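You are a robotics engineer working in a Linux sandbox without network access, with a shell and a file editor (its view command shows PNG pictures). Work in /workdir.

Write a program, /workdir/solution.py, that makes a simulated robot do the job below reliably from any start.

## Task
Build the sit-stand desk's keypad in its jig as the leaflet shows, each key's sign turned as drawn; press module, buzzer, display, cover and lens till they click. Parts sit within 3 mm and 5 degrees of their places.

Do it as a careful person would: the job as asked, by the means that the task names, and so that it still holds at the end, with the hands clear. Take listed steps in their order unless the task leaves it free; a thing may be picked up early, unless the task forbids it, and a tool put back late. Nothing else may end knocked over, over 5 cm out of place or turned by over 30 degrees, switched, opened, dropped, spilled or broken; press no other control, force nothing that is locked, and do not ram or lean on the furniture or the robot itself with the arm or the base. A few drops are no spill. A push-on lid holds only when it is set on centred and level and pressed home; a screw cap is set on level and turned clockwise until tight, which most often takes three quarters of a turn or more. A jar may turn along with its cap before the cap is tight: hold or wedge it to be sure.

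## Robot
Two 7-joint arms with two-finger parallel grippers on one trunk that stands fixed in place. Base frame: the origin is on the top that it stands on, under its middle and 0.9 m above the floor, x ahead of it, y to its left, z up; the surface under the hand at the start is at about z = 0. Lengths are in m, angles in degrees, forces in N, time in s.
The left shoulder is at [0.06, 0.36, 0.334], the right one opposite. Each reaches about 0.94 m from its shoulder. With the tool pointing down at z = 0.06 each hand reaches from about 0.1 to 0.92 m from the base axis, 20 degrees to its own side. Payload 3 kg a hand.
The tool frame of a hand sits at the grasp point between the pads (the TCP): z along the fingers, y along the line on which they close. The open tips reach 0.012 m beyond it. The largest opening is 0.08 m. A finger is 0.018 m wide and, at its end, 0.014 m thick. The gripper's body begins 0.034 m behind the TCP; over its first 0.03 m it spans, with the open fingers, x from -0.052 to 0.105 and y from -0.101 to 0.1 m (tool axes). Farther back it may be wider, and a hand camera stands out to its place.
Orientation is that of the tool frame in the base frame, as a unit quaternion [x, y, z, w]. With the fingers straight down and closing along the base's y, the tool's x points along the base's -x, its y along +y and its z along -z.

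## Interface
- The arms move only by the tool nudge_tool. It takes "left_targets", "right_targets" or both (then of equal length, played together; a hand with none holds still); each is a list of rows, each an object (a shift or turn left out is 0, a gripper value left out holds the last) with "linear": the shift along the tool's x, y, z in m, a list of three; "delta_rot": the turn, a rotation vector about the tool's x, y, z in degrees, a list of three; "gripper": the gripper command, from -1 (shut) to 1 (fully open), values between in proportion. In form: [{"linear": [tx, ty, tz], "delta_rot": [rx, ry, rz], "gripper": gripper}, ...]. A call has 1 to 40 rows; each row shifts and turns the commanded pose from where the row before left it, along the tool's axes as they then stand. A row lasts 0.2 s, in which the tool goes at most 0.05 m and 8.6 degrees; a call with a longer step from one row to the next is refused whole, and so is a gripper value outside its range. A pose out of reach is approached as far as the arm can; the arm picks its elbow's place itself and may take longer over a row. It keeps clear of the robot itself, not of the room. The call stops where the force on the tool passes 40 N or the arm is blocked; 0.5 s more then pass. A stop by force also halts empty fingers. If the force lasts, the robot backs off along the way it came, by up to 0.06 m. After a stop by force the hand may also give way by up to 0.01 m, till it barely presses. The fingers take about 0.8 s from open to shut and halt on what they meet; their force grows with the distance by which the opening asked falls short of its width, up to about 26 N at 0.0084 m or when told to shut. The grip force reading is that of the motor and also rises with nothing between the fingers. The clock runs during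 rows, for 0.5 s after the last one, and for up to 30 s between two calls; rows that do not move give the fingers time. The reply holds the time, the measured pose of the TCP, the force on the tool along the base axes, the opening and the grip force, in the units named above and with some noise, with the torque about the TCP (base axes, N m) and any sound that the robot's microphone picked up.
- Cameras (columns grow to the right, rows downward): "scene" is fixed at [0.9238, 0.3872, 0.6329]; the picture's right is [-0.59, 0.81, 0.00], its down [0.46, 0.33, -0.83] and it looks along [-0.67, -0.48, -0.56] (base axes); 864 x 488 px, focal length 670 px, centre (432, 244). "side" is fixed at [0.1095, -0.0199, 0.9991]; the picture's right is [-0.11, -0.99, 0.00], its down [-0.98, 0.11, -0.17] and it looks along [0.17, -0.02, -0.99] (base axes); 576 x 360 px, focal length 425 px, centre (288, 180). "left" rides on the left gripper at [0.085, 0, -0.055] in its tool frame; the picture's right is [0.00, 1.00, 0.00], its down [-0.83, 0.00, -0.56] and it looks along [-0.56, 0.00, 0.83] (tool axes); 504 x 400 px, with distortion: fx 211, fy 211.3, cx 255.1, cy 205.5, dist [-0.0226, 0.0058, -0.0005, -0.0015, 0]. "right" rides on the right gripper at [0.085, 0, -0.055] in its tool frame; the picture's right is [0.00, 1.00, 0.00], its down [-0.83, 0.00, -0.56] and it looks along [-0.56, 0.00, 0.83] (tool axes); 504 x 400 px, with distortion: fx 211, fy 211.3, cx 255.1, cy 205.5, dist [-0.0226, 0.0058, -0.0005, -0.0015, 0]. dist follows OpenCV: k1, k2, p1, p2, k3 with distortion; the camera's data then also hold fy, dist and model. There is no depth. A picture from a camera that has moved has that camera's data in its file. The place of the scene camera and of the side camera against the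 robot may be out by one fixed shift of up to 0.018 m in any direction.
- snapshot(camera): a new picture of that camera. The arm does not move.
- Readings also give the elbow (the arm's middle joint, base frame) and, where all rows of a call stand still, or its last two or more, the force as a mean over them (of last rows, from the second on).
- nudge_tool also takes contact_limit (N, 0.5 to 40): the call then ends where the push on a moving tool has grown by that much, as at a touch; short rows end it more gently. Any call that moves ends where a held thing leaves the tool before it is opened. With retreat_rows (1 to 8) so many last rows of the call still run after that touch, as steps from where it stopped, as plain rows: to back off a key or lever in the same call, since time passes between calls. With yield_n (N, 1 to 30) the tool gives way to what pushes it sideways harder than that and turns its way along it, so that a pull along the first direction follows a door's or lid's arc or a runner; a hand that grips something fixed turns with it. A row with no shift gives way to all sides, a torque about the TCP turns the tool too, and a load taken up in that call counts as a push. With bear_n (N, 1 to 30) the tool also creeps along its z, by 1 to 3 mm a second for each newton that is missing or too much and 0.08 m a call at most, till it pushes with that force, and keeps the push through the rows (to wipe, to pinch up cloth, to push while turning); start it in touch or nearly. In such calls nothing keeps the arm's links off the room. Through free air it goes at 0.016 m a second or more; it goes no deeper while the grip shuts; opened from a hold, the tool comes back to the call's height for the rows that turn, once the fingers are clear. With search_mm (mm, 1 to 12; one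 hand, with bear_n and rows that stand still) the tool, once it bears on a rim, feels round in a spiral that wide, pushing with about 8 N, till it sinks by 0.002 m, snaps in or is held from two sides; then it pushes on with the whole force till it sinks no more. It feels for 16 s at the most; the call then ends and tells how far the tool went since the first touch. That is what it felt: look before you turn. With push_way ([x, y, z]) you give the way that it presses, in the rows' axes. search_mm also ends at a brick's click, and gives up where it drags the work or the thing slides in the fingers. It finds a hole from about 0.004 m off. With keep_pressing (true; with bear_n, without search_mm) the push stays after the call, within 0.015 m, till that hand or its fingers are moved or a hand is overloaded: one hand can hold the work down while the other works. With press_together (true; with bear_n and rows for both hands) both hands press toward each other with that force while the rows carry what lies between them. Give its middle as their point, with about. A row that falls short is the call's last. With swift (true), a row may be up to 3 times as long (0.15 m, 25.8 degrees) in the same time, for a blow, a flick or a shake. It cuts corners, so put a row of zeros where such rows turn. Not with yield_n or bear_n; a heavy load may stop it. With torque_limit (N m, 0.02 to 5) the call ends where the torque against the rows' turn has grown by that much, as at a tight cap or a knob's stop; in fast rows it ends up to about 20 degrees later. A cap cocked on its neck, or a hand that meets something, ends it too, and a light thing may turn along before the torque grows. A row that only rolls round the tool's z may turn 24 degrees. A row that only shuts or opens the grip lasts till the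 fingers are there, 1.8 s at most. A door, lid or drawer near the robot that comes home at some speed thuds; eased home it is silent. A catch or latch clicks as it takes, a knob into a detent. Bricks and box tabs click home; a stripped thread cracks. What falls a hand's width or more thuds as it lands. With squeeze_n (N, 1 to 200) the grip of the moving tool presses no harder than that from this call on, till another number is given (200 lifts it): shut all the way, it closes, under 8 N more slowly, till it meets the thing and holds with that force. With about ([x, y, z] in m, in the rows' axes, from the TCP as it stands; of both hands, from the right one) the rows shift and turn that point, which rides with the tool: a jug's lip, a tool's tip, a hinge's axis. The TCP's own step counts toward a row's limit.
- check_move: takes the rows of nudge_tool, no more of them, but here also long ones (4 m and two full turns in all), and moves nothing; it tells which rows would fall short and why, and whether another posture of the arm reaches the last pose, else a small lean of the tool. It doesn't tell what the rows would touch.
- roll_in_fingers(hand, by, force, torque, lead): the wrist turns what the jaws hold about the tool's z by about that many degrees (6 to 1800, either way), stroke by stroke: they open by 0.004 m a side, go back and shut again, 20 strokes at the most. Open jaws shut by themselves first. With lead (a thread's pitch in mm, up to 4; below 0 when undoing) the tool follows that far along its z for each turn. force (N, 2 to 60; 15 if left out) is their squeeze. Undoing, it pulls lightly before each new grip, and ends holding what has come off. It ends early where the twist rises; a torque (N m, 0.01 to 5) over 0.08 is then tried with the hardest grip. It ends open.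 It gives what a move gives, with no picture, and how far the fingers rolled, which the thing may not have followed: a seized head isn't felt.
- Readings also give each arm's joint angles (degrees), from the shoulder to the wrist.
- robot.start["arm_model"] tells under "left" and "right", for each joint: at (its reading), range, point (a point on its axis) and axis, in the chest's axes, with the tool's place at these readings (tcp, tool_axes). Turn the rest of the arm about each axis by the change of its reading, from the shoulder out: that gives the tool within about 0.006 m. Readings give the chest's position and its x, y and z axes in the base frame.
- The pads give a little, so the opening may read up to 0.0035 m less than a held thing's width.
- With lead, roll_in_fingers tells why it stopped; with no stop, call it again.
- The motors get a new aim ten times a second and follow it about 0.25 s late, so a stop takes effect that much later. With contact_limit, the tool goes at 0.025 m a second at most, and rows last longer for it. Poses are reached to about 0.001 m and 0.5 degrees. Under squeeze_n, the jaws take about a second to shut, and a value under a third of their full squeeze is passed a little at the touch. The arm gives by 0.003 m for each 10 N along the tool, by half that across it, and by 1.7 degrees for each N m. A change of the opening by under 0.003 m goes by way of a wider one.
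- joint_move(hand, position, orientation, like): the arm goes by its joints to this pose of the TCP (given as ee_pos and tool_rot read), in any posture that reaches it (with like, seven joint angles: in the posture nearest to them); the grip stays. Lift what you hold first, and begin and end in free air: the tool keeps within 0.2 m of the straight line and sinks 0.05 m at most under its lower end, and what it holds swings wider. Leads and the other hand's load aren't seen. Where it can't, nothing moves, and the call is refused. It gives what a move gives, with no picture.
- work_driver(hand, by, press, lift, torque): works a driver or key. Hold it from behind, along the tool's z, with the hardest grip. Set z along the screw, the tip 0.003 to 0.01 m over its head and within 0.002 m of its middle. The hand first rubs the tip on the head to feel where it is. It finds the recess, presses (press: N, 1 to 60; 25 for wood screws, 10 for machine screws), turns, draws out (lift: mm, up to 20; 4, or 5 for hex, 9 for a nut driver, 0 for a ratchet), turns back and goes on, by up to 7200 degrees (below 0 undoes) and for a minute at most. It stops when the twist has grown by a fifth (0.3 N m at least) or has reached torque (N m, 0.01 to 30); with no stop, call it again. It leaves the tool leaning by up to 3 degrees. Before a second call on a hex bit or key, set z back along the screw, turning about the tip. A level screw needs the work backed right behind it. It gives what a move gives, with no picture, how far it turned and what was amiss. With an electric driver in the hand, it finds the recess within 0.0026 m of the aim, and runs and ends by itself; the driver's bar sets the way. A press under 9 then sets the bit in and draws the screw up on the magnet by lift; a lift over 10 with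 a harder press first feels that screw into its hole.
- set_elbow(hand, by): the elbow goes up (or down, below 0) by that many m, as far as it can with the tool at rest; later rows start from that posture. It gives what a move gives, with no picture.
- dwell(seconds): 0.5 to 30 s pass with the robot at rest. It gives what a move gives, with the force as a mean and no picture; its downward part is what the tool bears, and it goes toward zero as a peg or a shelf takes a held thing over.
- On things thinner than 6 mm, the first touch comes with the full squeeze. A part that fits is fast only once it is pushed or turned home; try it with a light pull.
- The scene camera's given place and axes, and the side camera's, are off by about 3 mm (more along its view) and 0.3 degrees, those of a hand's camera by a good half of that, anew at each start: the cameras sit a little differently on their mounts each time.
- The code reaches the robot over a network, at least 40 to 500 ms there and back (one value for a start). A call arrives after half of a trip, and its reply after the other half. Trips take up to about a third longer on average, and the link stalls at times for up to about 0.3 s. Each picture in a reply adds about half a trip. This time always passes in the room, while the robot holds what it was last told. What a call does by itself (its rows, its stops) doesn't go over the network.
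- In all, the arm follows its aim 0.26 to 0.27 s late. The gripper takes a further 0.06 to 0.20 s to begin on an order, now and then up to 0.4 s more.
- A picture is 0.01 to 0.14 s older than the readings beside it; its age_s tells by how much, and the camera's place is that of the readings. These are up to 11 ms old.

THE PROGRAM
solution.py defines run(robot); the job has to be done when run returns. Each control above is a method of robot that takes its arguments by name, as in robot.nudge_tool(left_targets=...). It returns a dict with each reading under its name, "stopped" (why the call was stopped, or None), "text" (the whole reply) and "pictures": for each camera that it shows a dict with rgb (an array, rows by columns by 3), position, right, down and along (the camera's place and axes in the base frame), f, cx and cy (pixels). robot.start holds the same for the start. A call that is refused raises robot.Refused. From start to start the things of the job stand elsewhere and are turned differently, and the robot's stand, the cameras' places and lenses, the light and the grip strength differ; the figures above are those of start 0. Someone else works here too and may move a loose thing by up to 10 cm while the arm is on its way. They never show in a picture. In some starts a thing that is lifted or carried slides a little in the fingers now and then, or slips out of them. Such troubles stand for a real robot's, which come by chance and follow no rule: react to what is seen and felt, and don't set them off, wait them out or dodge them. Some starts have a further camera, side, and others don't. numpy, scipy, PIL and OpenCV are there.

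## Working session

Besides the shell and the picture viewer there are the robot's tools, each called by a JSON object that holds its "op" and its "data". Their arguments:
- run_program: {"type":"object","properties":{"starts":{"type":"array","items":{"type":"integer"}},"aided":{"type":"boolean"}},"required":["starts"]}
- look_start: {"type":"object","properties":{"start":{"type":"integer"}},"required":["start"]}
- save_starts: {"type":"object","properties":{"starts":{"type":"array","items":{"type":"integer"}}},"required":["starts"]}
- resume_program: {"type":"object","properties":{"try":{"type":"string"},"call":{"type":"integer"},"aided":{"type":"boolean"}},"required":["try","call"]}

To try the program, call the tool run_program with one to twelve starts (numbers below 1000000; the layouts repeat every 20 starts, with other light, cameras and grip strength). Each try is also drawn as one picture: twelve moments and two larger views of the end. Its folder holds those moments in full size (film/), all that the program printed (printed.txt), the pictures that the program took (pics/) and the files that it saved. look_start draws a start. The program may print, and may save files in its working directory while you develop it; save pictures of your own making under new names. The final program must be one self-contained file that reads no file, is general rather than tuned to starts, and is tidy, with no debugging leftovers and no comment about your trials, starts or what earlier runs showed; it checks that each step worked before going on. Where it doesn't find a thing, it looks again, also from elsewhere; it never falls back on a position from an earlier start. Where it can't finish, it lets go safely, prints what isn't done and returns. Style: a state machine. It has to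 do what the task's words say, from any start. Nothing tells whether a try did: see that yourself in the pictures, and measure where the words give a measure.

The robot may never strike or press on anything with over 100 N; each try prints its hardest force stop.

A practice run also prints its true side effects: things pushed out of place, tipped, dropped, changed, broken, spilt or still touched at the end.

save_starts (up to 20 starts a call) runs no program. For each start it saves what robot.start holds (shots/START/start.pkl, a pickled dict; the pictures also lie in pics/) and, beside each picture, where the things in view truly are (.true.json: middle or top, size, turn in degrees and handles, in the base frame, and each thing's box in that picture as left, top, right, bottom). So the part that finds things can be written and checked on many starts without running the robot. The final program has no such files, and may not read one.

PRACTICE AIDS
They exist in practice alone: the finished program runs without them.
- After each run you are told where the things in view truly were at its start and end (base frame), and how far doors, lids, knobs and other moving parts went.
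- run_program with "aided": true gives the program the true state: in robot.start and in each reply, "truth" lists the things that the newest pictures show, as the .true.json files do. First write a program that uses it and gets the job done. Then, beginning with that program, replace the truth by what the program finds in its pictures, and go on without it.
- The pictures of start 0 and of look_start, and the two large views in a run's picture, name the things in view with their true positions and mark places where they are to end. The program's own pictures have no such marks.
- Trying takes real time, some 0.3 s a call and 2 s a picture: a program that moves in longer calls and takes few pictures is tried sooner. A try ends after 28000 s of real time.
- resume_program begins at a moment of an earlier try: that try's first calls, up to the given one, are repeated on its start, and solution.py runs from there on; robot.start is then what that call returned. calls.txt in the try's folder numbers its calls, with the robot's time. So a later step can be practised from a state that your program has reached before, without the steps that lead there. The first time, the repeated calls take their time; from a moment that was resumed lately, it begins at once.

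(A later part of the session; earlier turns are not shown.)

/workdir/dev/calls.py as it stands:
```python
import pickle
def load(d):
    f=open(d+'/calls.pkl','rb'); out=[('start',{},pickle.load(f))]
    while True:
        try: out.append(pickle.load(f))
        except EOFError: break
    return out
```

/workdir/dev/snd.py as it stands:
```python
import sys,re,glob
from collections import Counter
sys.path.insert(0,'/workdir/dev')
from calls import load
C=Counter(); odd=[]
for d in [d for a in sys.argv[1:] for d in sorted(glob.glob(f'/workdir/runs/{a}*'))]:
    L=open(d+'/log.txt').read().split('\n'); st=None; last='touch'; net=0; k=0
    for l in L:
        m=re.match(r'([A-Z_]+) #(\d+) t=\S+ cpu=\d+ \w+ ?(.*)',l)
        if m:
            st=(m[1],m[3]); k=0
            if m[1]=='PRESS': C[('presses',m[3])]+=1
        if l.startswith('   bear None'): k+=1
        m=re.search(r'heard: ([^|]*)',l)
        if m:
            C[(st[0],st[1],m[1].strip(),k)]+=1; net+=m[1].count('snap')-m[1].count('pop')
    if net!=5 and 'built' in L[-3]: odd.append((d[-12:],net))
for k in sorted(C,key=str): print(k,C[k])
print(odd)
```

```bash
cd /workdir && python3 dev/snd.py 018 020 023 024 027 028 | grep -E "pop|^\["; sed -n 1,60p dev/x_pull.py | head -80
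```

```text
('INSERT', 'lens', 'pop', 0) 8
('INSERT', 'lens', 'pop', 1) 4
('INSERT', 'lens', 'pop', 2) 1
('INSERT', 'radio module', 'pop', 0) 1
('NEXT_STEP', 'lens', 'pop', 0) 1
('NEXT_STEP', 'lens', 'pop', 4) 1
('NEXT_STEP', 'lens', 'pop', 5) 1
('PRESS', 'lens', 'pop', 0) 17
[('/018_start20', 4), ('/018_start21', 4), ('/018_start23', 3), ('/018_start26', 4), ('/018_start27', 4), ('/018_start28', 4), ('/020_start24', 4), ('/020_start29', 4), ('/023_start24', 4), ('/023_start25', 4), ('/023_start30', 4), ('/023_start33', 4), ('/023_start34', 4), ('/023_start37', 4), ('/023_start38', 4), ('/024_start40', 4), ('/024_start41', 4), ('/024_start43', 4), ('/024_start47', 4), ('/024_start48', 4), ('/024_start49', 4), ('/024_start52', 4), ('/024_start55', 4), ('/024_start59', 4), ('/027_start43', 3), ('/027_start48', 3), ('/027_start52', 3), ('/027_start59', 3)]


# ================= development only: short job and pull tests on the lens
STEPS[:] = [s for s in STEPS if s.kind in (BOARD, DISPLAY, FRAME, COVER, LENS)]
COVERS.clear()
_leave = Job.leave
def _test(job):
    step = STEPS[-1]
    if step in job.bench.built:
        job.step = step; arm = job.arm; grip = job.tool_goal(); grip = shifted(grip, 1.0*MM*Z)
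        place = job.bench.place_of(step)
        def say(tag): _print(tag, 'z %.1f' % (arm.pose[2,3]*1e3), arm.force, 'o%.1f' % (arm.opening*1e3), job.sounds)
        def pull():
            job.sounds.clear()
            job.travel(shifted(grip, 0.03*Z)); arm.set_width(0.036)
            arm.move(shifted(grip, 0.006*Z), step=0.01); arm.settle(shifted(grip, 0.006*Z))
            arm.feel(-0.008*Z); arm.grip(); say('gripped')
            for i in range(6):
                arm.move(shifted(arm.aim, 0.0008*Z), step=0.01); arm.send([{}]*2, arm.aim); say(' pull')
                if job.sounds: break
            arm.feel(-0.008*Z, limit=1.5); arm.set_width(0.036); say('released'); arm.move(shifted(grip, 0.03*Z), step=0.01)
        def press(forces):
            job.sounds.clear(); arm.set_width(0.0)
            top = make_pose(apply(place, (0, 0, step.kind.shape.size[2] + TIP + 0.01)), grip[:3, :3])
            arm.move(top, step=0.01); arm.feel(-0.014*Z); say('touched')
            for f in forces:
                arm.bear(f); say(' bear %d' % f)
                if 'pop' in job.sounds: break
            arm.move(shifted(grip, 0.03*Z), step=0.01)
        pull(); press([5, 7, 9, 12, 15]); pull(); press([])
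    return _leave(job)
Job.leave = _test
```

```bash
cd /workdir && for d in runs/025* runs/026* runs/027_start48 runs/027_start43; do echo == $d; cut -c1-120 $d/printed.txt | head -50; done; cat dev/x_lens.py
```

```text
== runs/025_start59
PULL
   {} [262.6 119.5  77.3] [0.0, -0.6, -0.2] None 0.0  
   {} [262.5 119.3  77.5] [0.2, -0.9, 0.2] [-0.31, 0.06, 0.11] 36.0  
   {} [262.3 118.6  48.6] [0.7, 0.3, -0.5] None 36.0  
   {} [262.2 118.4  48.7] [-0.1, -0.1, -0.3] None 36.0  
   {'contact_limit': 3} [261.6 118.8  44. ] [-0.2, 0.0, 1.0] None 36.0  
   {'squeeze_n': 6} [261.6 119.   43.8] [-0.1, -0.1, 0.7] [0.15, 0.23, 1.1] 0.0  
   {'squeeze_n': 200} [261.6 119.   43.8] [0.4, 0.1, 1.4] [-0.13, -0.11, 1.38] 0.0  
   {} [261.7 119.3  44.8] [-0.4, 0.6, -0.3] None 0.0  
   {} [261.6 119.2  44.8] [-0.5, -0.3, 0.8] None 0.0  
   {} [261.1 118.1  45.8] [-0.4, 0.0, -0.6] None 0.0  
   {} [261.1 118.1  45.8] [0.3, 0.1, -0.3] None 0.0  
   {} [262.6 118.9  46.6] [0.2, -0.5, 0.1] None 0.0  
   {} [261.3 118.2  46.4] [-1.0, -1.2, -0.7] None 0.0  
   {} [261.2 118.4  47.6] [0.0, 0.5, 0.2] None 0.0  
   {} [262.6 118.9  48.5] [-1.5, -0.6, -0.3] None 0.0  
   {'contact_limit': 1.5} [262.1 118.8  43.8] [0.1, 1.1, -0.4] None 0.0 snap stopped in row 4 (left hand): 
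   {} [262.  118.8  43.8] [0.2, 0.4, 0.1] [0.14, 0.03, 0.08] 35.9  
   {} [260.9 118.   76.8] [0.4, 0.8, 0.5] None 35.9  
PRESS
   {} [260.9 118.1  76.8] [-0.3, 0.0, 0.3] [-0.15, -0.03, -0.14] 0.0  
   {} [261.3 118.   56.3] [-0.9, 0.4, -0.7] None 0.0  
   {} [261.2 118.3  57.1] [-0.4, 0.9, -0.3] None 0.0  
   {'contact_limit': 3} [261.7 117.3  43.1] [0.1, -0.4, 0.1] None 0.0  
   {'bear_n': 4} [261.9 117.2  42.5] [-0.2, 0.7, 4.2] [0.03, 0.55, 3.95] 0.0  
   {} [261.9 117.2  42.7] [0.0, 0.1, 1.7] None 0.0  
   {'bear_n': 6} [261.9 117.2  42.4] [-0.4, 1.3, 4.3] [-0.03, 0.48, 5.66] 0.0  
   {} [261.9 117.2  42.7] [0.9, -0.3, 1.3] None 0.0  
   {'bear_n': 8} [262.  117.2  42.1] [-0.6, 1.1, 8.4] [-0.6, 1.06, 7.61] 0.0  
   {} [261.5 116.4  43.5] [0.1, 0.5, 0.1] None 0.0  
   {'bear_n': 10} [261.8 116.6  42.1] [-0.3, 1.8, 9.6] [-0.84, 1.37, 9.76] 0.0  
   {} [261.9 116.6  42.7] [0.6, -0.2, 1.0] None 0.0  
   {'bear_n': 12} [261.7 116.5  41.8] [-1.1, 1.5, 12.1] [-1.03, 1.68, 11.5] 0.0  
   {} [261.5 117.1  42.7] [0.1, 0.3, 1.1] None 0.0  
   {'bear_n': 15} [261.7 117.   41.8] [-0.4, 1.6, 14.1] [-1.24, 1.58, 14.37] 0.0  
   {} [261.5 116.9  42.5] [-0.1, 0.9, 1.9] None 0.0  
   {'bear_n': 18} [261.4 117.   41.4] [1.9, 1.0, 16.8] [0.49, 1.19, 16.43] 0.0  
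   {} [261.5 116.9  42.6] [1.0, 0.4, 1.1] None 0.0  
   {'bear_n': 22} [261.6 117.1  41.3] [0.4, 1.4, 20.6] [-0.2, 1.17, 20.2] 0.0  
   {} [261.4 117.1  42.4] [2.5, -0.7, 4.5] None 0.0  
   {} [262.1 118.6  79.6] [0.1, -0.6, -0.1] None 0.0  
PRESS
   {} [262.2 118.3  79.7] [0.6, -0.6, -0.6] [0.08, -0.06, -0.18] 0.0  
   {} [261.1 117.4  58.5] [-0.6, 0.0, 0.5] None 0.0  
   {} [261.7 118.7  56.5] [0.4, -0.2, 0.2] None 0.0  
   {'contact_limit': 3} [261.7 118.1  42.7] [0.2, 0.0, 0.3] None 0.0  stopped in row 7 (left hand): 
   {} [261.8 118.1  78.2] [-0.2, 0.1, -0.2] None 0.0  
PRESS
   {} [262.1 117.9  78.5] [0.3, -0.2, 0.1] [-0.07, 0.07, -0.04] 0.0  
   {} [262.4 117.3  58. ] [-0.8, 0.2, 0.3] None 0.0  
== runs/026_start59
PULL
   {} [262.6 117.9  78.4] [1.0, 1.2, -0.5] None 46.1  
   {} [262.5 117.7  78.4] [0.2, -0.9, 0.2] [-0.34, 0.04, 0.13] 36.2  
   {} [262.8 119.   49.2] [0.2, -0.6, -0.4] None 36.2  
   {} [262.3 117.9  49.3] [-0.1, -0.1, -0.3] None 36.2  
   {'contact_limit': 3} [261.6 117.5  44. ] [0.3, -0.3, 0.1] None 36.2  
   {'squeeze_n': 6} [261.6 117.6  43.8] [-1.1, -0.2, 0.3] [-0.01, -0.06, 0.0] 0.0  
   {'squeeze_n': 200} [261.6 117.6  43.9] [-0.7, -1.3, 0.0] [0.09, 0.15, -0.11] 0.0  
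   {} [261.8 117.7  44.9] [-0.5, -0.5, 0.4] None 0.0  
   {} [261.7 117.8  44.8] [-0.2, 0.3, -0.3] None 0.0  
   {} [261.5 117.3  45.3] [0.4, 0.1, -0.6] None 0.0  
   {} [261.6 117.2  46.1] [0.2, 0.3, 0.0] None 0.0  
   {} [261.6 117.2  46.1] [-0.5, -0.4, 0.3] None 0.0  
   {} [261.6 117.   47.3] [-1.1, -0.3, 0.7] None 0.0  
   {} [261.7 117.5  48.2] [0.1, 1.3, -0.1] None 0.0  
   {} [261.5 117.3  48.1] [0.6, 0.2, 0.3] None 0.0  
   {'contact_limit': 1.5} [261.1 117.1  42.9] [0.2, -0.1, 1.9] None 0.0  stopped in row 4 (left hand): 
   {} [261.4 117.1  43. ] [-0.8, 0.1, 0.7] [0.11, -0.2, 0.67] 36.3  
   {} [263.1 118.8  77.4] [-1.6, -0.5, 0.2] None 36.0  
PRESS
   {} [262.7 118.3  77.4] [-0.3, 0.1, -0.3] [0.27, 0.07, -0.1] 0.0  
   {} [262.9 118.3  56.3] [-0.5, 0.0, -0.7] None 0.0  
   {} [262.2 117.1  56.7] [-0.2, -0.4, 0.0] None 0.0  
   {'contact_limit': 3} [262.4 118.   43. ] [1.3, 0.6, -0.4] None 0.0  
   {'bear_n': 4} [262.6 118.1  42.6] [-0.6, 0.8, 5.1] [-0.27, 0.54, 4.19] 0.0  
   {} [262.5 118.1  42.8] [-0.3, -0.2, 1.7] None 0.0  
   {'bear_n': 6} [262.6 118.   42.5] [-0.1, -0.3, 6.5] [-0.33, 0.41, 5.82] 0.0  
   {} [263.  118.3  43.7] [0.5, 0.0, 0.0] None 0.0  
   {'bear_n': 8} [262.7 118.1  42.6] [0.3, 0.5, 6.4] [-0.08, 0.94, 7.96] 0.0  
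   {} [262.6 118.1  42.9] [-0.1, -0.5, 1.2] None 0.0  
   {'bear_n': 10} [262.5 118.1  42.5] [0.5, -0.4, 11.3] [0.77, 0.0, 10.32] 0.0  
   {} [262.4 118.1  44.1] [0.2, -0.1, 0.5] None 0.0  
   {'bear_n': 12} [262.6 118.1  42.3] [-1.0, 1.8, 14.8] [0.61, 0.48, 11.87] 0.0  
   {} [262.6 118.3  43.4] [-0.5, 0.2, -0.3] None 0.0  
   {'bear_n': 15} [262.4 118.3  42.2] [-0.3, 1.9, 16.5] [-0.78, 1.25, 15.11] 0.0  
   {} [262.9 119.2  43.5] [0.0, -0.6, -0.2] None 0.0  
   {'bear_n': 18} [263.1 119.1  41.9] [-1.0, 1.9, 19.9] [-0.26, 1.99, 18.69] 0.0  
   {} [263. 119.  44.] [0.0, -0.5, 1.0] None 0.0  
   {'bear_n': 22} [263.3 119.2  42. ] [0.6, 1.5, 21.3] [0.06, 1.95, 21.1] 0.0  
   {} [262.1 119.6  43.5] [-0.5, 0.6, -0.3] None 0.0  
   {} [261.  118.3  79.7] [-0.4, 0.3, 0.4] None 0.0  
PRESS
   {} [261.3 118.4  79.8] [-0.1, 0.1, 0.3] [0.05, 0.19, -0.04] 0.0  
   {} [261.  117.7  58.3] [0.0, 0.5, 1.0] None 0.0  
   {} [262.1 117.2  58.4] [-0.2, 0.4, 0.0] None 0.0  
   {'contact_limit': 3} [261.6 117.   43.5] [-0.1, -0.4, 0.3] None 0.0  
   {} [260.4 117.6  78. ] [0.1, 0.5, 0.5] None 0.0  
PRESS
   {} [260.7 117.5  78.2] [0.3, -0.1, 0.7] [-0.15, -0.26, 0.08] 0.0  
   {} [261.  117.4  57.9] [0.2, 1.0, -0.9] None 0.0  
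== runs/027_start48
cover: the fingers met something on the way down
gripped z 42.9 [ 0.3 -1.  -0.3] o26.1 []
 pull z 42.9 [0.5 0.6 0.1] o26.1 []
 pull z 43.8 [ 0.  -0.6 -2.5] o26.1 []
 pull z 44.7 [ 0.4  0.  -2.1] o26.1 []
 pull z 45.4 [ 0.8  0.1 -1.4] o26.1 []
 pull z 46.4 [-0.1 -0.4 -2.4] o26.1 []
 pull z 46.9 [ 0.6  0.6 -2. ] o26.1 []
released z 43.7 [-0.1 -0.7  0.6] o35.6 []
touched z 46.5 [-0.9  0.2  1.6] o0.1 []
 bear 5 z 46.5 [-0.3  0.2  0.6] o0.1 []
 bear 7 z 46.4 [-0.4 -2.   2. ] o0.1 []
 bear 9 z 47.3 [0.  0.4 0.3] o0.1 []
 bear 12 z 46.2 [-0.2 -0.1  0.6] o0.1 []
 bear 15 z 46.1 [-0.7  0.3  1.4] o0.1 []
gripped z 42.8 [ 0.6  0.4 -0.5] o25.9 []
 pull z 43.5 [0.  0.6 0.6] o25.9 []
 pull z 44.0 [0.4 3.2 0.5] o25.9 []
 pull z 44.3 [0.3 2.4 0.7] o25.9 []
 pull z 45.6 [ 0.4  2.6 -2. ] o25.9 []
 pull z 45.6 [ 0.6  2.5 -2.1] o25.9 []
 pull z 47.9 [ 0.2  0.  -0.1] o25.9 ['pop']
released z 43.3 [0.1 0.2 0. ] o36.0 ['pop', 'snap']
touched z 46.7 [ 0.  -0.2 -0.1] o0.0 []
The keypad is built.
== runs/027_start43
gripped z 42.9 [ 1.   0.8 -0.1] o26.0 []
 pull z 43.3 [-0.8 -0.7 -0.5] o26.0 []
 pull z 43.5 [-0.1 -0.5 -0.2] o26.0 []
 pull z 44.9 [ 0.2 -0.2 -1.7] o26.0 []
 pull z 45.2 [ 0.  -0.6 -1.7] o26.0 []
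 pull z 45.6 [ 0.   0.9 -2.8] o26.0 []
 pull z 46.9 [ 0.8 -0.3 -2.7] o26.0 []
released z 42.8 [ 0.  -0.1  0.2] o36.2 []
touched z 46.5 [-0.2 -0.5  0.6] o0.0 []
 bear 5 z 46.5 [-0.7  0.   1.9] o0.0 []
 bear 7 z 46.5 [-2.3 -0.5  3.7] o0.0 []
 bear 9 z 46.5 [-1.7  1.1  3.2] o0.0 []
 bear 12 z 46.5 [-1.7  1.5  3.2] o0.0 []
 bear 15 z 46.4 [-0.7 -1.5  5.1] o0.0 []
gripped z 43.0 [ 1.2 -0.1  0.3] o25.9 []
 pull z 43.4 [ 0.1  0.2 -1.9] o25.9 []
 pull z 43.4 [ 0.  -0.9 -1.5] o25.9 []
 pull z 43.9 [-0.9  0.3 -1.1] o25.9 []
 pull z 45.3 [-1.3  0.6 -1. ] o25.9 []
 pull z 46.2 [ 0.7  0.5 -1.2] o25.9 []
 pull z 46.8 [-0.2  0.3 -2.1] o25.9 []
released z 42.8 [-0.2 -0.1  0.7] o35.9 []
touched z 46.4 [-0.5 -0.2  0.2] o0.0 []
The keypad is built.


import pickle
def run(robot):
    base = pickle.load(open('/workdir/shots/0/start.pkl','rb')) if False else None
    st = dict(robot.start)
    st['arm_model'] = {'left': {'point': [[0.06,0.36,0.0]]}, 'right': {'point': [[0.06,-0.36,0.0]]}}
    class R:
        start = st; Refused = robot.Refused
        def __getattr__(s, n):
            def call(**kw):
                r = getattr(robot, n)(**kw)
                if n == 'nudge_tool':
                    print('  ', {k:v for k,v in kw.items() if 'targets' not in k}, np.round(np.array(r['left_ee_pos'])*1e3,1), r['left_force'], r.get('left_mean force'), round(r['left_opening']*1e3,1), r.get('heard') or '', (r.get('stopped') or '')[:30])
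                return r
            return call
    arm = Arm(R(), 'left')
    grip = tool_pose((0.2618,0.1182,0.0432), -91)
    top = tool_pose((0.2618,0.1178,0.057), -91)
    def pull(n=8):
        print('PULL')
        arm.move(shifted(grip, 0.035*Z), step=0.01)
        arm.set_width(0.036)
        arm.move(shifted(grip, 0.006*Z), step=0.01); arm.settle(shifted(grip, 0.006*Z), gains=(0.7,))
        arm.feel(-0.006*Z)
        arm.grip()
        for i in range(n):
            arm.move(shifted(arm.aim, 0.0006*Z), step=0.01)
        arm.feel(-0.008*Z, limit=1.5)
        arm.set_width(0.036)
        arm.move(shifted(grip, 0.035*Z), step=0.01)
    def press(forces):
        print('PRESS')
        arm.set_width(0.0)
        arm.move(top, step=0.01); arm.settle(top, gains=(0.7,))
        arm.feel(-0.014*Z)
        for f in forces:
            arm.bear(f)
        arm.move(shifted(grip, 0.035*Z), step=0.01)
    pull()
    press([4,6,8,10,12,15,18,22])
    press([])
    press([])
    pull()
```

```bash
cd /workdir; wc -l src/*.py; cat src/h_job.py
```

```text
   142 src/a_geometry.py
   247 src/b_shapes.py
   222 src/c_vision.py
   241 src/d_search.py
   301 src/e_bench.py
   229 src/f_arm.py
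   332 src/g_plan.py
   583 src/h_job.py
  2297 total


# ---------------------------------------------------------------- the job

# Where each hand's camera looks straight down from, for the left arm; the right one is its mirror image.
SURVEY_SPOTS = [(0.36, 0.38), (0.26, 0.28), (0.23, 0.19), (0.23, 0.08), (0.23, -0.03),
                (0.41, -0.03), (0.41, 0.08), (0.41, 0.19), (0.41, 0.30)]
SCAN_SHIFTS = (0.0, -0.025, 0.025, 0.05)        # of these spots, each time that they are gone over
OVERHEAD = 34       # the pitch at which the camera looks straight down
SAME_POSE, LIKE_POSE, ROUGH_POSE = (2 * MM, 3), (4 * MM, 20), (20 * MM, 45)      # in distance and degrees
COVERS = {FRAME: (DOME,), COVER: (ARROW, SIT, STAND)}


class State(Enum):
    CLEAR_VIEW = auto()
    FIND_LEAFLET = auto()
    SURVEY = auto()
    NEXT_STEP = auto()
    REVIEW = auto()
    SEARCH = auto()
    CHOOSE_GRASP = auto()
    RECONSIDER = auto()
    INSPECT = auto()
    PICK = auto()
    CARRY = auto()
    INSERT = auto()
    LAY_DOWN = auto()
    CHECK = auto()
    PRESS = auto()
    RECOVER = auto()
    LEAVE = auto()
    END = auto()


# How often a state may come up within one step, and how many steps may be begun, before the job gives up.
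LIMITS = {State.NEXT_STEP: 2 * len(STEPS), State.SURVEY: 3, State.SEARCH: 24, State.RECONSIDER: 4,
          State.INSPECT: 30, State.INSERT: 12, State.LAY_DOWN: 12, State.CHECK: 16, State.RECOVER: 12}


class Job:
    """The state machine. Each state is a method of the same name that returns the next state."""

    def __init__(self, robot):
        self.sounds = []                    # of catches, since the step began
        self.arms = [Arm(robot, side, self.sounds) for side in ('right', 'left')]
        self.bench = Bench()
        self.planner = Planner(self.bench, self.arms)
        self.step = self.plan = None
        self.held = self.grip = None        # the thing in the hand, and its pose in the tool frame
        self.inspected = None               # the thing that was last measured from close by
        self.placed = None                  # the thing that lies at the step's place and is yet to be checked
        self.astray = None                  # where a thing was last, if it has just gone missing
        self.barred = []                    # arms and tool poses that went wrong or are out of reach
        self.unmovable = []                 # things for which there was no other spot
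        self.reviewed = False               # whether the parts that the step will cover are known to lie right
        self.sag = 0.0                      # how far the held thing seems to have slid toward the fingertips
        self.scans = self.looks = self.misses = self.presses = 0
        self.scan_shifts = itertools.cycle(SCAN_SHIFTS)
        self.visits = Counter()

    def run(self):
        state = State.CLEAR_VIEW
        while state is not State.END:
            self.visits[state] += 1
            if self.visits[state] > LIMITS.get(state, np.inf):
                state = State.LEAVE
            try:
                state = getattr(self, state.name.lower())()
            except (Trouble, ValueError, self.arm.robot.Refused) as trouble:
                print(f'{self.step.kind.name if self.step else "keypad"}: {trouble}')
                state = State.END if state is State.LEAVE else State.RECOVER
        left = [step.kind.name for step in STEPS if step not in self.bench.built]
        print('Not done: ' + ', '.join(left) if left else 'The keypad is built.')

    @property
    def latched(self):
        """Whether the step's part has clicked home, and has not popped out of its catch since."""
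        return bool(self.sounds) and self.sounds[-1] != 'pop'

    # -------- moving and looking

    def use(self, arm):
        """Puts the other arm out of the way."""
        if arm is not self.arm:
            self.park()
            self.arm = arm
            arm.stand_back(0)

    def park(self):
        if not self.arm.resting:
            self.loosen()
            self.travel(self.arm.rest)

    def go(self, *goals, **options):
        if not self.arm.move(*goals, **options):
            raise Trouble(self.arm.stopped or 'the hand did not arrive')

    def reach(self, goal):
        """Takes the hand to a goal by the first free route that the arm can follow. Tells whether it got there."""
        arm = self.arm
        for failed in range(3):
            routes = self.planner.routes(arm, goal, arm.width, self.held, self.grip)
            route = next((route for route in itertools.islice(routes, failed, 6) if arm.can_reach(*route)), None)
            if route is None:
                break
            if arm.move(*route):
                return True
            if arm.stopped:
                raise Trouble(arm.stopped)
        return False

    def travel(self, goal):
        if not self.reach(goal):
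            self.unwind()
            if not self.reach(goal):
                raise Trouble('no free way for the hand')

    def unwind(self):
        """Works the hand up and out into the open as far as the arm lets it, and there takes up an easy posture."""
        arm, points = self.arm, hand_points(self.arm.width, self.held, self.grip)
        middle = tool_pose((0.38, 0.15 * arm.sign, 0.3), 0)
        onward = [lambda pose: shifted(pose, 0.05 * Z), arm.roomy, inward,
                  lambda pose: make_pose(middle[:3, 3], pose[:3, :3])]
        for further in onward * 2:
            goal = further(arm.aim)
            if (gap_between(arm.aim, middle)[0] > 0.05 and gap_between(arm.aim, goal)[0] > 5 * MM
                    and self.planner.is_free_way(arm, arm.aim, [goal, goal], points, MM)):
                arm.move(goal)
        if arm.pose[2, 3] > 0.15:
            arm.move_by_joints(middle)

    def loosen(self):
        if self.arm.wound_up:
            self.unwind()

    def can_work_at(self, tool):
        arm, above = self.arm, backed_off(tool, HOVER)
        idle = next(other for other in self.arms if other is not arm)
        if idle.resting and np.linalg.norm((apply(tool, -WRIST_BACK * Z) - idle.shoulder)[:2]) < 0.2:
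            idle.stand_back(110)
        return any(arm.can_reach(by_way(arm.aim), by_way(above), above, tool) for by_way in (arm.roomy, inward))

    def is_barred(self, plan):
        return (plan.seat is None and plan.thing in self.unmovable
                or any(arm is plan.arm and np.less(gap_between(pose, tool), near).all()
                       for arm, pose, near in self.barred for tool in plan.tools))

    def is_in_reach(self, plan):
        self.use(plan.arm)
        for tool in [plan.grasp] if self.inspected is plan.thing else plan.tools:
            if not self.can_work_at(tool):
                self.barred.append((plan.arm, tool, SAME_POSE))
                return False
        return True

    def look_from(self, poses):
        """A picture from the first of the poses that the hand can take; the list is empty if there is none."""
        for pose in poses:
            if (self.arm.strain(pose, self.arm.width) < 3
                    and self.planner.fits(pose, self.arm.width, self.bench.obstacles(), margin=5 * MM)
                    and self.can_work_at(pose) and self.reach(pose)):
                return [self.arm.look()]
        return []

    def look_at(self, point, pitch):
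        yaw = self.arm.wrist(self.arm.aim)[0]
        return self.look_from(looking_at(point, yaw + more, pitch, 0.14) for more in (0, 90, -90))

    def second_look(self, point, tool):
        """A picture of a point from another side than the camera has with the tool at a pose."""
        yaw, lean, _ = self.arm.wrist(tool)
        pitch = lean @ turn(Z, yaw) @ Y
        pitches = [other for other in ((25, 10, 0, 40, -10) if pitch < 15 else (0, 10, -10, 25, 40))
                   if abs(other - pitch) > 18]
        poses = [looking_at(point, yaw + more, other, distance)
                 for more in (0, 30, -30) for other in pitches for distance in (0.14, 0.17)]
        return self.look_from(poses + [backed_off(tool, 2.5 * HOVER)])

    def scan(self):
        """Pictures of the whole work place, taken by both hands."""
        views, shift = [], next(self.scan_shifts)
        for arm in sorted(self.arms, key=lambda arm: arm.resting):
            self.use(arm)
            arm.open_to(FULL_OPENING, 0.01)
            own = []
            for x, y in SURVEY_SPOTS:
                own += self.look_from(looking_at((x + more, (y + shift) * arm.sign, 0), -90 * arm.sign, OVERHEAD, 0.21)
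                                      for more in (0, 0.03, 0.06, -0.03))
            if own:
                arm.mount.balance(own)
            views += own
        if not views:
            raise Trouble('the hands cannot look over the work place')
        return views

    def look_around(self, point):
        self.arm.open_to(FULL_OPENING, 0.03)
        yaws = self.arm.wrist(self.arm.aim)[0], -90 * self.arm.sign
        return [view for shift in (0.05 * Y, -0.05 * Y)
                for view in self.look_from(looking_at(point + shift + more * X, yaw, OVERHEAD, 0.17)
                                           for more in (0, -0.05, 0.05) for yaw in yaws)]

    def calibrate(self):
        """Measures the jig and how the working hand's camera sits, from several sides."""
        arm, bench, views = self.arm, self.bench, []
        for yaw, pitch, distance in ((90, 30, 0.16), (90, 0, 0.13), (180, 0, 0.13), (0, -10, 0.15), (0, 30, 0.16)):
            views += self.look_from([looking_at(bench.jig[:3, 3], -yaw * arm.sign, pitch, distance)])
        fit = fit_shape(JIG.shape, bench.jig, views, (5, 5, 0.1, 0.1, 0.1, 2), (8, 6, 4, 3, 2, 1.5), mount=arm.mount)
        if len(views) < 2 or fit.score < 0.65 - 0.05 * self.visits[State.SURVEY]:
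            raise Trouble('the jig cannot be measured')
        return fit.pose

    # -------- states: getting to know the work place

    def clear_view(self):
        for arm in self.arms:
            self.arm = arm
            arm.stand_back(0)
            x, y, z = arm.pose[:3, 3]
            self.go(tool_pose((x, y, max(z, 0.35)), 0), tool_pose((min(x, 0.38), y, 0.35), 0), arm.rest)
            arm.open_to(FULL_OPENING)
        return State.FIND_LEAFLET

    def find_leaflet(self):
        for arm, pitch in itertools.product(self.arms, (-10, -20)):
            self.use(arm)
            views = [view for y in (0.12, -0.08)
                     for view in self.look_from([tool_pose((0.34, y * arm.sign, 0.22), 0, pitch)])]
            self.bench.leaflet = len(views) == 2 and locate_leaflet(*views) or None
            if self.bench.leaflet:
                return State.SURVEY
        print('The leaflet is not to be seen.')
        return State.LEAVE

    def survey(self):
        bench = self.bench
        views = self.scan()
        bench.mat = locate_mat(views)
        bench.jig = bench.mat and bench.find_jig(views)
        if bench.jig is None:
            return State.SURVEY
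        jigs = []
        for arm in sorted(self.arms, key=lambda arm: arm.resting):
            self.use(arm)
            jigs.append(self.calibrate())
        for view in views:
            view.remount()
        jig = np.mean(jigs, axis=0)
        bench.jig = right_way_round(flat_pose([*jig[:2, 3], JIG_TOP], yaw_of(jig)), views)
        bench.mat = locate_mat(views)
        bench.search(views, layers=[0])
        return State.NEXT_STEP

    def next_step(self):
        self.step = next((step for step in STEPS if step not in self.bench.built), None)
        self.visits = Counter({State.NEXT_STEP: self.visits[State.NEXT_STEP]})
        self.sounds.clear()
        self.barred, self.unmovable, self.scans, self.presses = [], [], 0, 0
        self.bench.least = FOUND
        if self.step is None:
            return State.LEAVE
        self.loosen()
        self.reviewed = False
        return State.CHOOSE_GRASP

    def review(self):
        """Looks over the parts that only lie in their places, before the next one covers them."""
        bench, arm, self.reviewed = self.bench, self.arm, True
        steps = [step for step in bench.built if step.kind in COVERS[self.step.kind]]
        middle = np.mean([bench.place_of(step)[:3, 3] for step in steps], axis=0)
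        arm.open_to(FULL_OPENING, 0.03)
        views = self.look_at(middle, OVERHEAD) + self.look_at(middle, 5)
        for step in steps if views else ():
            thing = bench.measure_placed(step, views)
            if thing.score < 0.3 or np.greater(bench.offset(step, thing), (2.5 * MM, 2.5 * MM, 8)).any():
                print(f'{step.kind.name}: it is no longer in its place')
                del bench.built[step]
                bench.loose += [thing] * (thing.score > FOUND)
        return State.CHOOSE_GRASP if all(step in bench.built for step in steps) else State.NEXT_STEP

    def search(self):
        """Looks for the missing parts: around where one went astray, or else everywhere."""
        bench, point = self.bench, self.astray
        self.astray = self.inspected = None
        if point is None and self.scans == len(SCAN_SHIFTS):
            print(f'The {self.step.kind.name} is not to be found.')
            return State.LEAVE
        self.loosen()
        if point is None:
            bench.least = FOUND - 0.03 * self.scans
            self.scans += 1
            views = self.scan()
        else:
            views = self.look_around(point)
        if views:
            bench.drop_vanished(views)
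            if point is None and self.scans % 2 == 0:
                bench.mistaken.clear()
            bench.search(views)
        return State.CHOOSE_GRASP

    # -------- states: taking a part

    def choose_grasp(self):
        bench, step = self.bench, self.step
        things = [thing for thing in bench.loose if thing.kind is step.kind]
        if not things or self.astray is not None or bench.missing() and not self.visits[State.SEARCH]:
            return State.SEARCH
        for thing in things:
            if self.presses == 0 and bench.is_on_place(step, thing) and self.look_at(thing.centre, 10):
                self.placed = thing
                return State.CHECK
        if step.kind in COVERS and not self.reviewed and not bench.is_buried(step):
            return State.REVIEW
        for plans in self.planner.plans(step, things):
            for plan in itertools.islice(itertools.filterfalse(self.is_barred, plans), 20):
                if self.is_in_reach(plan):
                    self.plan = plan
                    distance, angle = gap_between(self.arm.pose, backed_off(plan.grasp, HOVER))
                    ready = self.inspected is plan.thing and distance < 0.012 and angle < 12
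                    return State.PICK if ready else State.INSPECT
        self.astray = things[0].centre
        return State.RECONSIDER

    def reconsider(self):
        """With no way to take a part, starts afresh: from an easy posture, and with a new look at it."""
        print(f'{self.step.kind.name}: there is no way to take it')
        self.unwind()
        self.bench.loose = [thing for thing in self.bench.loose if thing.kind is not self.step.kind]
        self.barred, self.scans = [], 0
        return State.SEARCH

    def inspect(self):
        plan, arm, bench = self.plan, self.arm, self.bench
        thing, hover = plan.thing, backed_off(plan.grasp, HOVER)
        self.inspected = None
        arm.open_to(plan.opening, 4 * MM)
        views = self.second_look(thing.centre, plan.grasp)
        if not self.reach(hover):
            self.barred.append((arm, plan.grasp, SAME_POSE))
            if not views:
                self.unwind()
            return State.CHOOSE_GRASP
        views.append(arm.look())
        known, before = [thing, *bench.loose], thing.pose
        bench.measure(thing, views)
        bench.drop_vanished(views[-1:])
        self.astray = next((other.centre for other in known if other not in bench.loose), None)
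        if thing in bench.loose:
            self.inspected, self.scans, self.looks = thing, 0, self.looks + 1
            confirmed = self.astray is None and np.less(gap_between(before, thing.pose), (MM, 4)).all()
            if self.looks > 2 and confirmed and self.is_in_reach(plan):
                return State.PICK
        return State.CHOOSE_GRASP

    def pick(self):
        plan, arm = self.plan, self.arm
        thing, self.inspected, self.looks = plan.thing, None, 0
        arm.open_to(plan.opening)
        self.go(backed_off(plan.grasp, HOVER))
        self.barred.append((arm, plan.grasp, LIKE_POSE))
        if not arm.feel(plan.grasp[:3, 2] * (HOVER - 8 * MM), limit=4, step=4 * MM):
            raise Trouble('the fingers met something on the way down')
        arm.settle(backed_off(plan.grasp, 8 * MM), gains=(0.7, 0.4))
        if arm.feel(plan.grasp[:3, 2] * 8 * MM, limit=4):
            for _ in range(4):
                if gap_between(arm.pose, plan.grasp)[0] > 0.9 * MM:
                    arm.settle(plan.grasp, gains=(0.5,))
        if gap_between(arm.pose, plan.grasp)[0] > 2.5 * MM:
            raise Trouble('the fingers did not get all the way down')
        bite = apply(thing.pose, thing.kind.shape.skin)[:, 2].max() - apply(plan.grasp, TIP * Z)[2]
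        if thing.kind is BOARD and (plan.handle or bite < 2 * MM):
            arm.feel(plan.grasp[:3, 2] * (4 * MM if plan.handle else 2.6 * MM - bite), limit=2, step=MM)
        width = plan.handle or width_in(thing.kind, grip_of(thing, arm.pose))
        arm.grip(width - 4 * MM)
        if not -4 * MM < arm.opening - width < (2 if plan.seat is not None else 6) * MM:
            if arm.opening > 2 * MM:
                arm.set_width(plan.opening)
            else:
                self.bench.forget(thing)
                self.astray = thing.centre
            raise Trouble('the fingers did not close on it')
        grip = inverse(plan.grasp) @ thing.pose if plan.handle else grip_of(thing, arm.pose)
        self.held, self.grip, arm.width = thing, grip, max(width, arm.opening)
        self.bench.loose.remove(thing)
        self.misses = self.presses = 0
        lift = min((12 * MM * way / way[2] for way in (Z, Z - plan.grasp[:3, 2], -plan.grasp[:3, 2])),
                   key=lambda lift: sum(arm.crowding(shifted(arm.aim, share * lift), width) for share in (0.5, 1)))
        if not arm.feel(lift, limit=8, step=4 * MM):
            raise Trouble(arm.stopped or 'it does not come up')
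        self.barred.pop()
        return State.LAY_DOWN if plan.seat is None else State.CARRY

    def reach_free_spot(self):
        layings = self.planner.layings(self.arm, self.held, self.grip, self.arm.width)
        return any(self.can_work_at(tool) and self.reach(shifted(tool, 12 * MM * Z))
                   for tool in itertools.islice(layings, 12))

    def lay_down(self):
        arm, held, bench = self.arm, self.held, self.bench
        if not self.reach_free_spot():
            self.unwind()
            if not self.reach_free_spot():
                print(f'{held.kind.name}: there is no free spot for it, so it goes back')
                self.unmovable.append(held)
                self.travel(shifted(held.pose @ inverse(self.grip), 12 * MM * Z))
        lowest = apply(arm.pose, hand_points(arm.width, held, self.grip))[:, 2].min()
        if arm.feel(-7 * MM * Z):
            arm.feel(-Z * (lowest - 4 * MM), step=MM)
        self.release(10 * MM)
        if tilt_of(held.pose) > 8:
            bench.loose.remove(held)
            self.astray = held.centre
        if self.visits[State.LAY_DOWN] % 4 == 0:
            self.unwind()
        self.barred = [(arm, pose, near) for arm, pose, near in self.barred if near is not SAME_POSE]
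        return State.CHOOSE_GRASP

    def release(self, spare):
        """Lets the held thing go, which makes it a loose thing again, and backs off as far as the arm can."""
        arm = self.arm
        self.held.pose = arm.pose @ self.grip
        self.bench.loose.append(self.held)
        self.held = None
        arm.set_width(arm.width + spare)
        arm.move(backed_off(arm.aim, HOVER), step=0.02)

    # -------- states: putting a part in

    def tool_goal(self):
        return self.bench.place_of(self.step) @ inverse(self.step.pose) @ self.plan.seat @ inverse(self.grip)

    def carry(self):
        arm, step = self.arm, self.step
        hover = shifted(self.tool_goal(), Z * (step.entry + 18) * MM)
        if gap_between(arm.pose, hover)[0] < 0.03:
            self.go(hover)
        else:
            self.travel(hover)
        view = arm.look()
        fit = self.measure_held(view)
        expected, centre = view.tool @ self.grip, step.kind.shape.centre
        distance, angle = gap_between(expected, fit.pose)
        if step.kind.small:
            rays = unit(np.array([apply(expected, centre), apply(fit.pose, centre)]) - view.eye)
            distance = np.linalg.norm(rays[1] - rays[0]) * np.linalg.norm(expected[:3, 3] - view.eye)
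        if abs(arm.opening - arm.width) > 4 * MM or fit.score < 0.25:
            raise Trouble('it is not in the fingers as it was')
        if distance > 1.7 * MM or angle > (10 if step.kind.small else 1):
            print(f'{step.kind.name}: it has slid in the fingers')
            self.grip = inverse(view.tool) @ fit.pose
            self.misses += 1
            can_go_on = (not step.kind.small and self.misses < 4 and angle < 15
                         and self.planner.has_room(step, self.tool_goal(), arm.width))
            return State.CARRY if can_go_on else State.LAY_DOWN
        self.sag = max(0.0, (apply(fit.pose, centre) - apply(expected, centre)) @ view.tool[:3, 2])
        self.bench.line_up(step.guide, [view], step.kind.shape.blocks_at(view.tool @ self.grip, 1 * MM))
        return State.INSERT

    def measure_held(self, view):
        """The held part as it sits in the fingers, between which it can only slide and pivot."""
        shape, axes, expected = self.held.kind.shape, view.tool[:3, :3], view.tool @ self.grip
        starts = [slide(shape, shape.turned(expected, turn(self.grip[1, :3], pitch)), [view], 6 * MM,
                        axes=(0.3 * axes[:, 0], axes[:, 2])).pose for pitch in (0, -3, 3, -7, 7, -14, 14)]
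        plain, *others = [fit_shape(shape, start, [view], (0.5, 0.2, 1.0, 0.1, 3, 0.1), (3, 2, 1.5), axes=axes)
                          for start in [expected, *starts]]
        return max([plain] + [fit for fit in others if fit.score > plain.score + 0.1], key=lambda fit: fit.score)

    def insert(self):
        arm, step = self.arm, self.step
        goal = self.tool_goal()
        rest = max(min(self.sag, 2 * MM), self.bench.place_of(step)[2, 3] + step.floor * MM - apply(goal, TIP * Z)[2])

        def is_above(height):
            return arm.holds and not self.latched and arm.pose[2, 3] - goal[2, 3] - rest > height

        def lower():
            arm.feel(Z * (goal[2, 3] - 3 * MM - arm.pose[2, 3]))

        above = shifted(goal, Z * (step.entry + 2) * MM)
        self.go(above, step=0.01)
        arm.settle(above)
        lower()
        for radius in (0.8 * MM, 1.4 * MM):
            if is_above(0.9 * MM):
                arm.wiggle(goal[:3, 3], radius)
                lower()
        if is_above(1.4 * MM) and step.kind is not DOME:
            arm.bear(8, search_mm=3)
        if is_above(1.4 * MM):
            print(f'{step.kind.name}: it does not go in')
            self.go(shifted(arm.aim, Z * (step.entry + 4) * MM), step=0.004)
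            self.misses += 1
            if self.misses < 2:
                return State.CARRY
            self.astray = self.bench.place_of(step)[:3, 3]
            return State.LAY_DOWN
        self.placed = self.held
        self.release(6 * MM)
        return State.CHECK

    def check(self):
        arm, step, bench = self.arm, self.step, self.bench
        place = bench.place_of(step)
        thing = bench.measure_placed(step, [arm.look()] + self.second_look(place[:3, 3], arm.aim))
        bench.loose.remove(self.placed)
        on_place = thing.score > 0.4 and bench.is_on_place(step, thing)
        home = on_place and np.less(bench.offset(step, thing)[1:], (1.5 * MM, 4.5)).all()
        elsewhere = thing.score > 0.6 and np.greater(bench.offset(step, thing), (3.5 * MM, 4 * MM, 8)).any()
        if self.latched and not elsewhere if step.clicks else home:
            bench.record(step, thing.pose if home else bench.place_of(step))
            return State.NEXT_STEP
        if on_place or thing.score > FOUND:
            bench.loose.append(thing)
            self.placed = thing
        else:
            self.astray = place[:3, 3]
        if on_place and self.presses < 3:
            return State.PRESS
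        raise Trouble('it is not home')

    def press(self):
        """Pushes a part home with the fingertips, no harder than it takes, since more can spring a catch again."""
        arm, step = self.arm, self.step
        size, place = step.kind.shape.size, self.bench.place_of(step)
        self.presses += 1
        arm.set_width(max(0.0, size[1] - 0.026) if size[1] > 0.03 else 0.0)
        yaw = min((yaw_of(place), yaw_of(place) + 180), key=lambda yaw: arm.effort(tool_pose(place[:3, 3], yaw)))
        for share in (0,) if step.kind.small else (0, -0.42, 0.42):
            top = tool_pose(apply(place, (share * size[0], 0, size[2] + TIP)), yaw)
            self.travel(shifted(top, 10 * MM * Z))
            heard = len(self.sounds)
            arm.feel(-14 * MM * Z)
            for force in (6, 10, 15, 22) if step.clicks else (6,):
                if len(self.sounds) == heard:
                    arm.bear(force)
            self.go(backed_off(arm.aim, HOVER), step=0.02)
            if self.latched:
                break
        arm.set_width(size[1] + 0.02)
        return State.CHECK

    # -------- states: when it goes wrong, and the end

    def recover(self):
        arm = self.arm
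        knocked = re.search('limit at|blocked', arm.stopped)
        if self.bench.jig is None or self.step is None:
            arm.move(backed_off(arm.aim, 0.02))
            return State.SURVEY if self.bench.leaflet else State.CLEAR_VIEW
        if self.held:
            arm.send([{}] * 3, arm.aim)
            if arm.holds:
                if knocked:
                    self.unwind()
                return State.LAY_DOWN
            self.held, self.astray, self.reviewed = None, arm.pose[:3, 3] * [1, 1, 0], False
            arm.set_width(arm.width + 6 * MM)
        elif knocked and self.plan:
            self.barred.append((arm, self.plan.grasp, ROUGH_POSE))
        if not arm.move(backed_off(arm.aim, max(0.0, CARRY_HEIGHT + TIP - arm.pose[2, 3])), step=0.01) or knocked:
            self.unwind()
        self.inspected = None
        return State.CHOOSE_GRASP

    def leave(self):
        arm = self.arm
        if self.held:
            arm.feel(-Z * arm.pose[2, 3])
            arm.set_width(arm.width + 8 * MM)
            self.held = None
            arm.move(backed_off(arm.aim, HOVER), step=0.02)
        try:
            self.park()
        except Trouble:
            arm.move(shifted(arm.aim, 0.1 * Z))
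        return State.END


def run(robot):
    cv2.setNumThreads(1)
    Job(robot).run()
```

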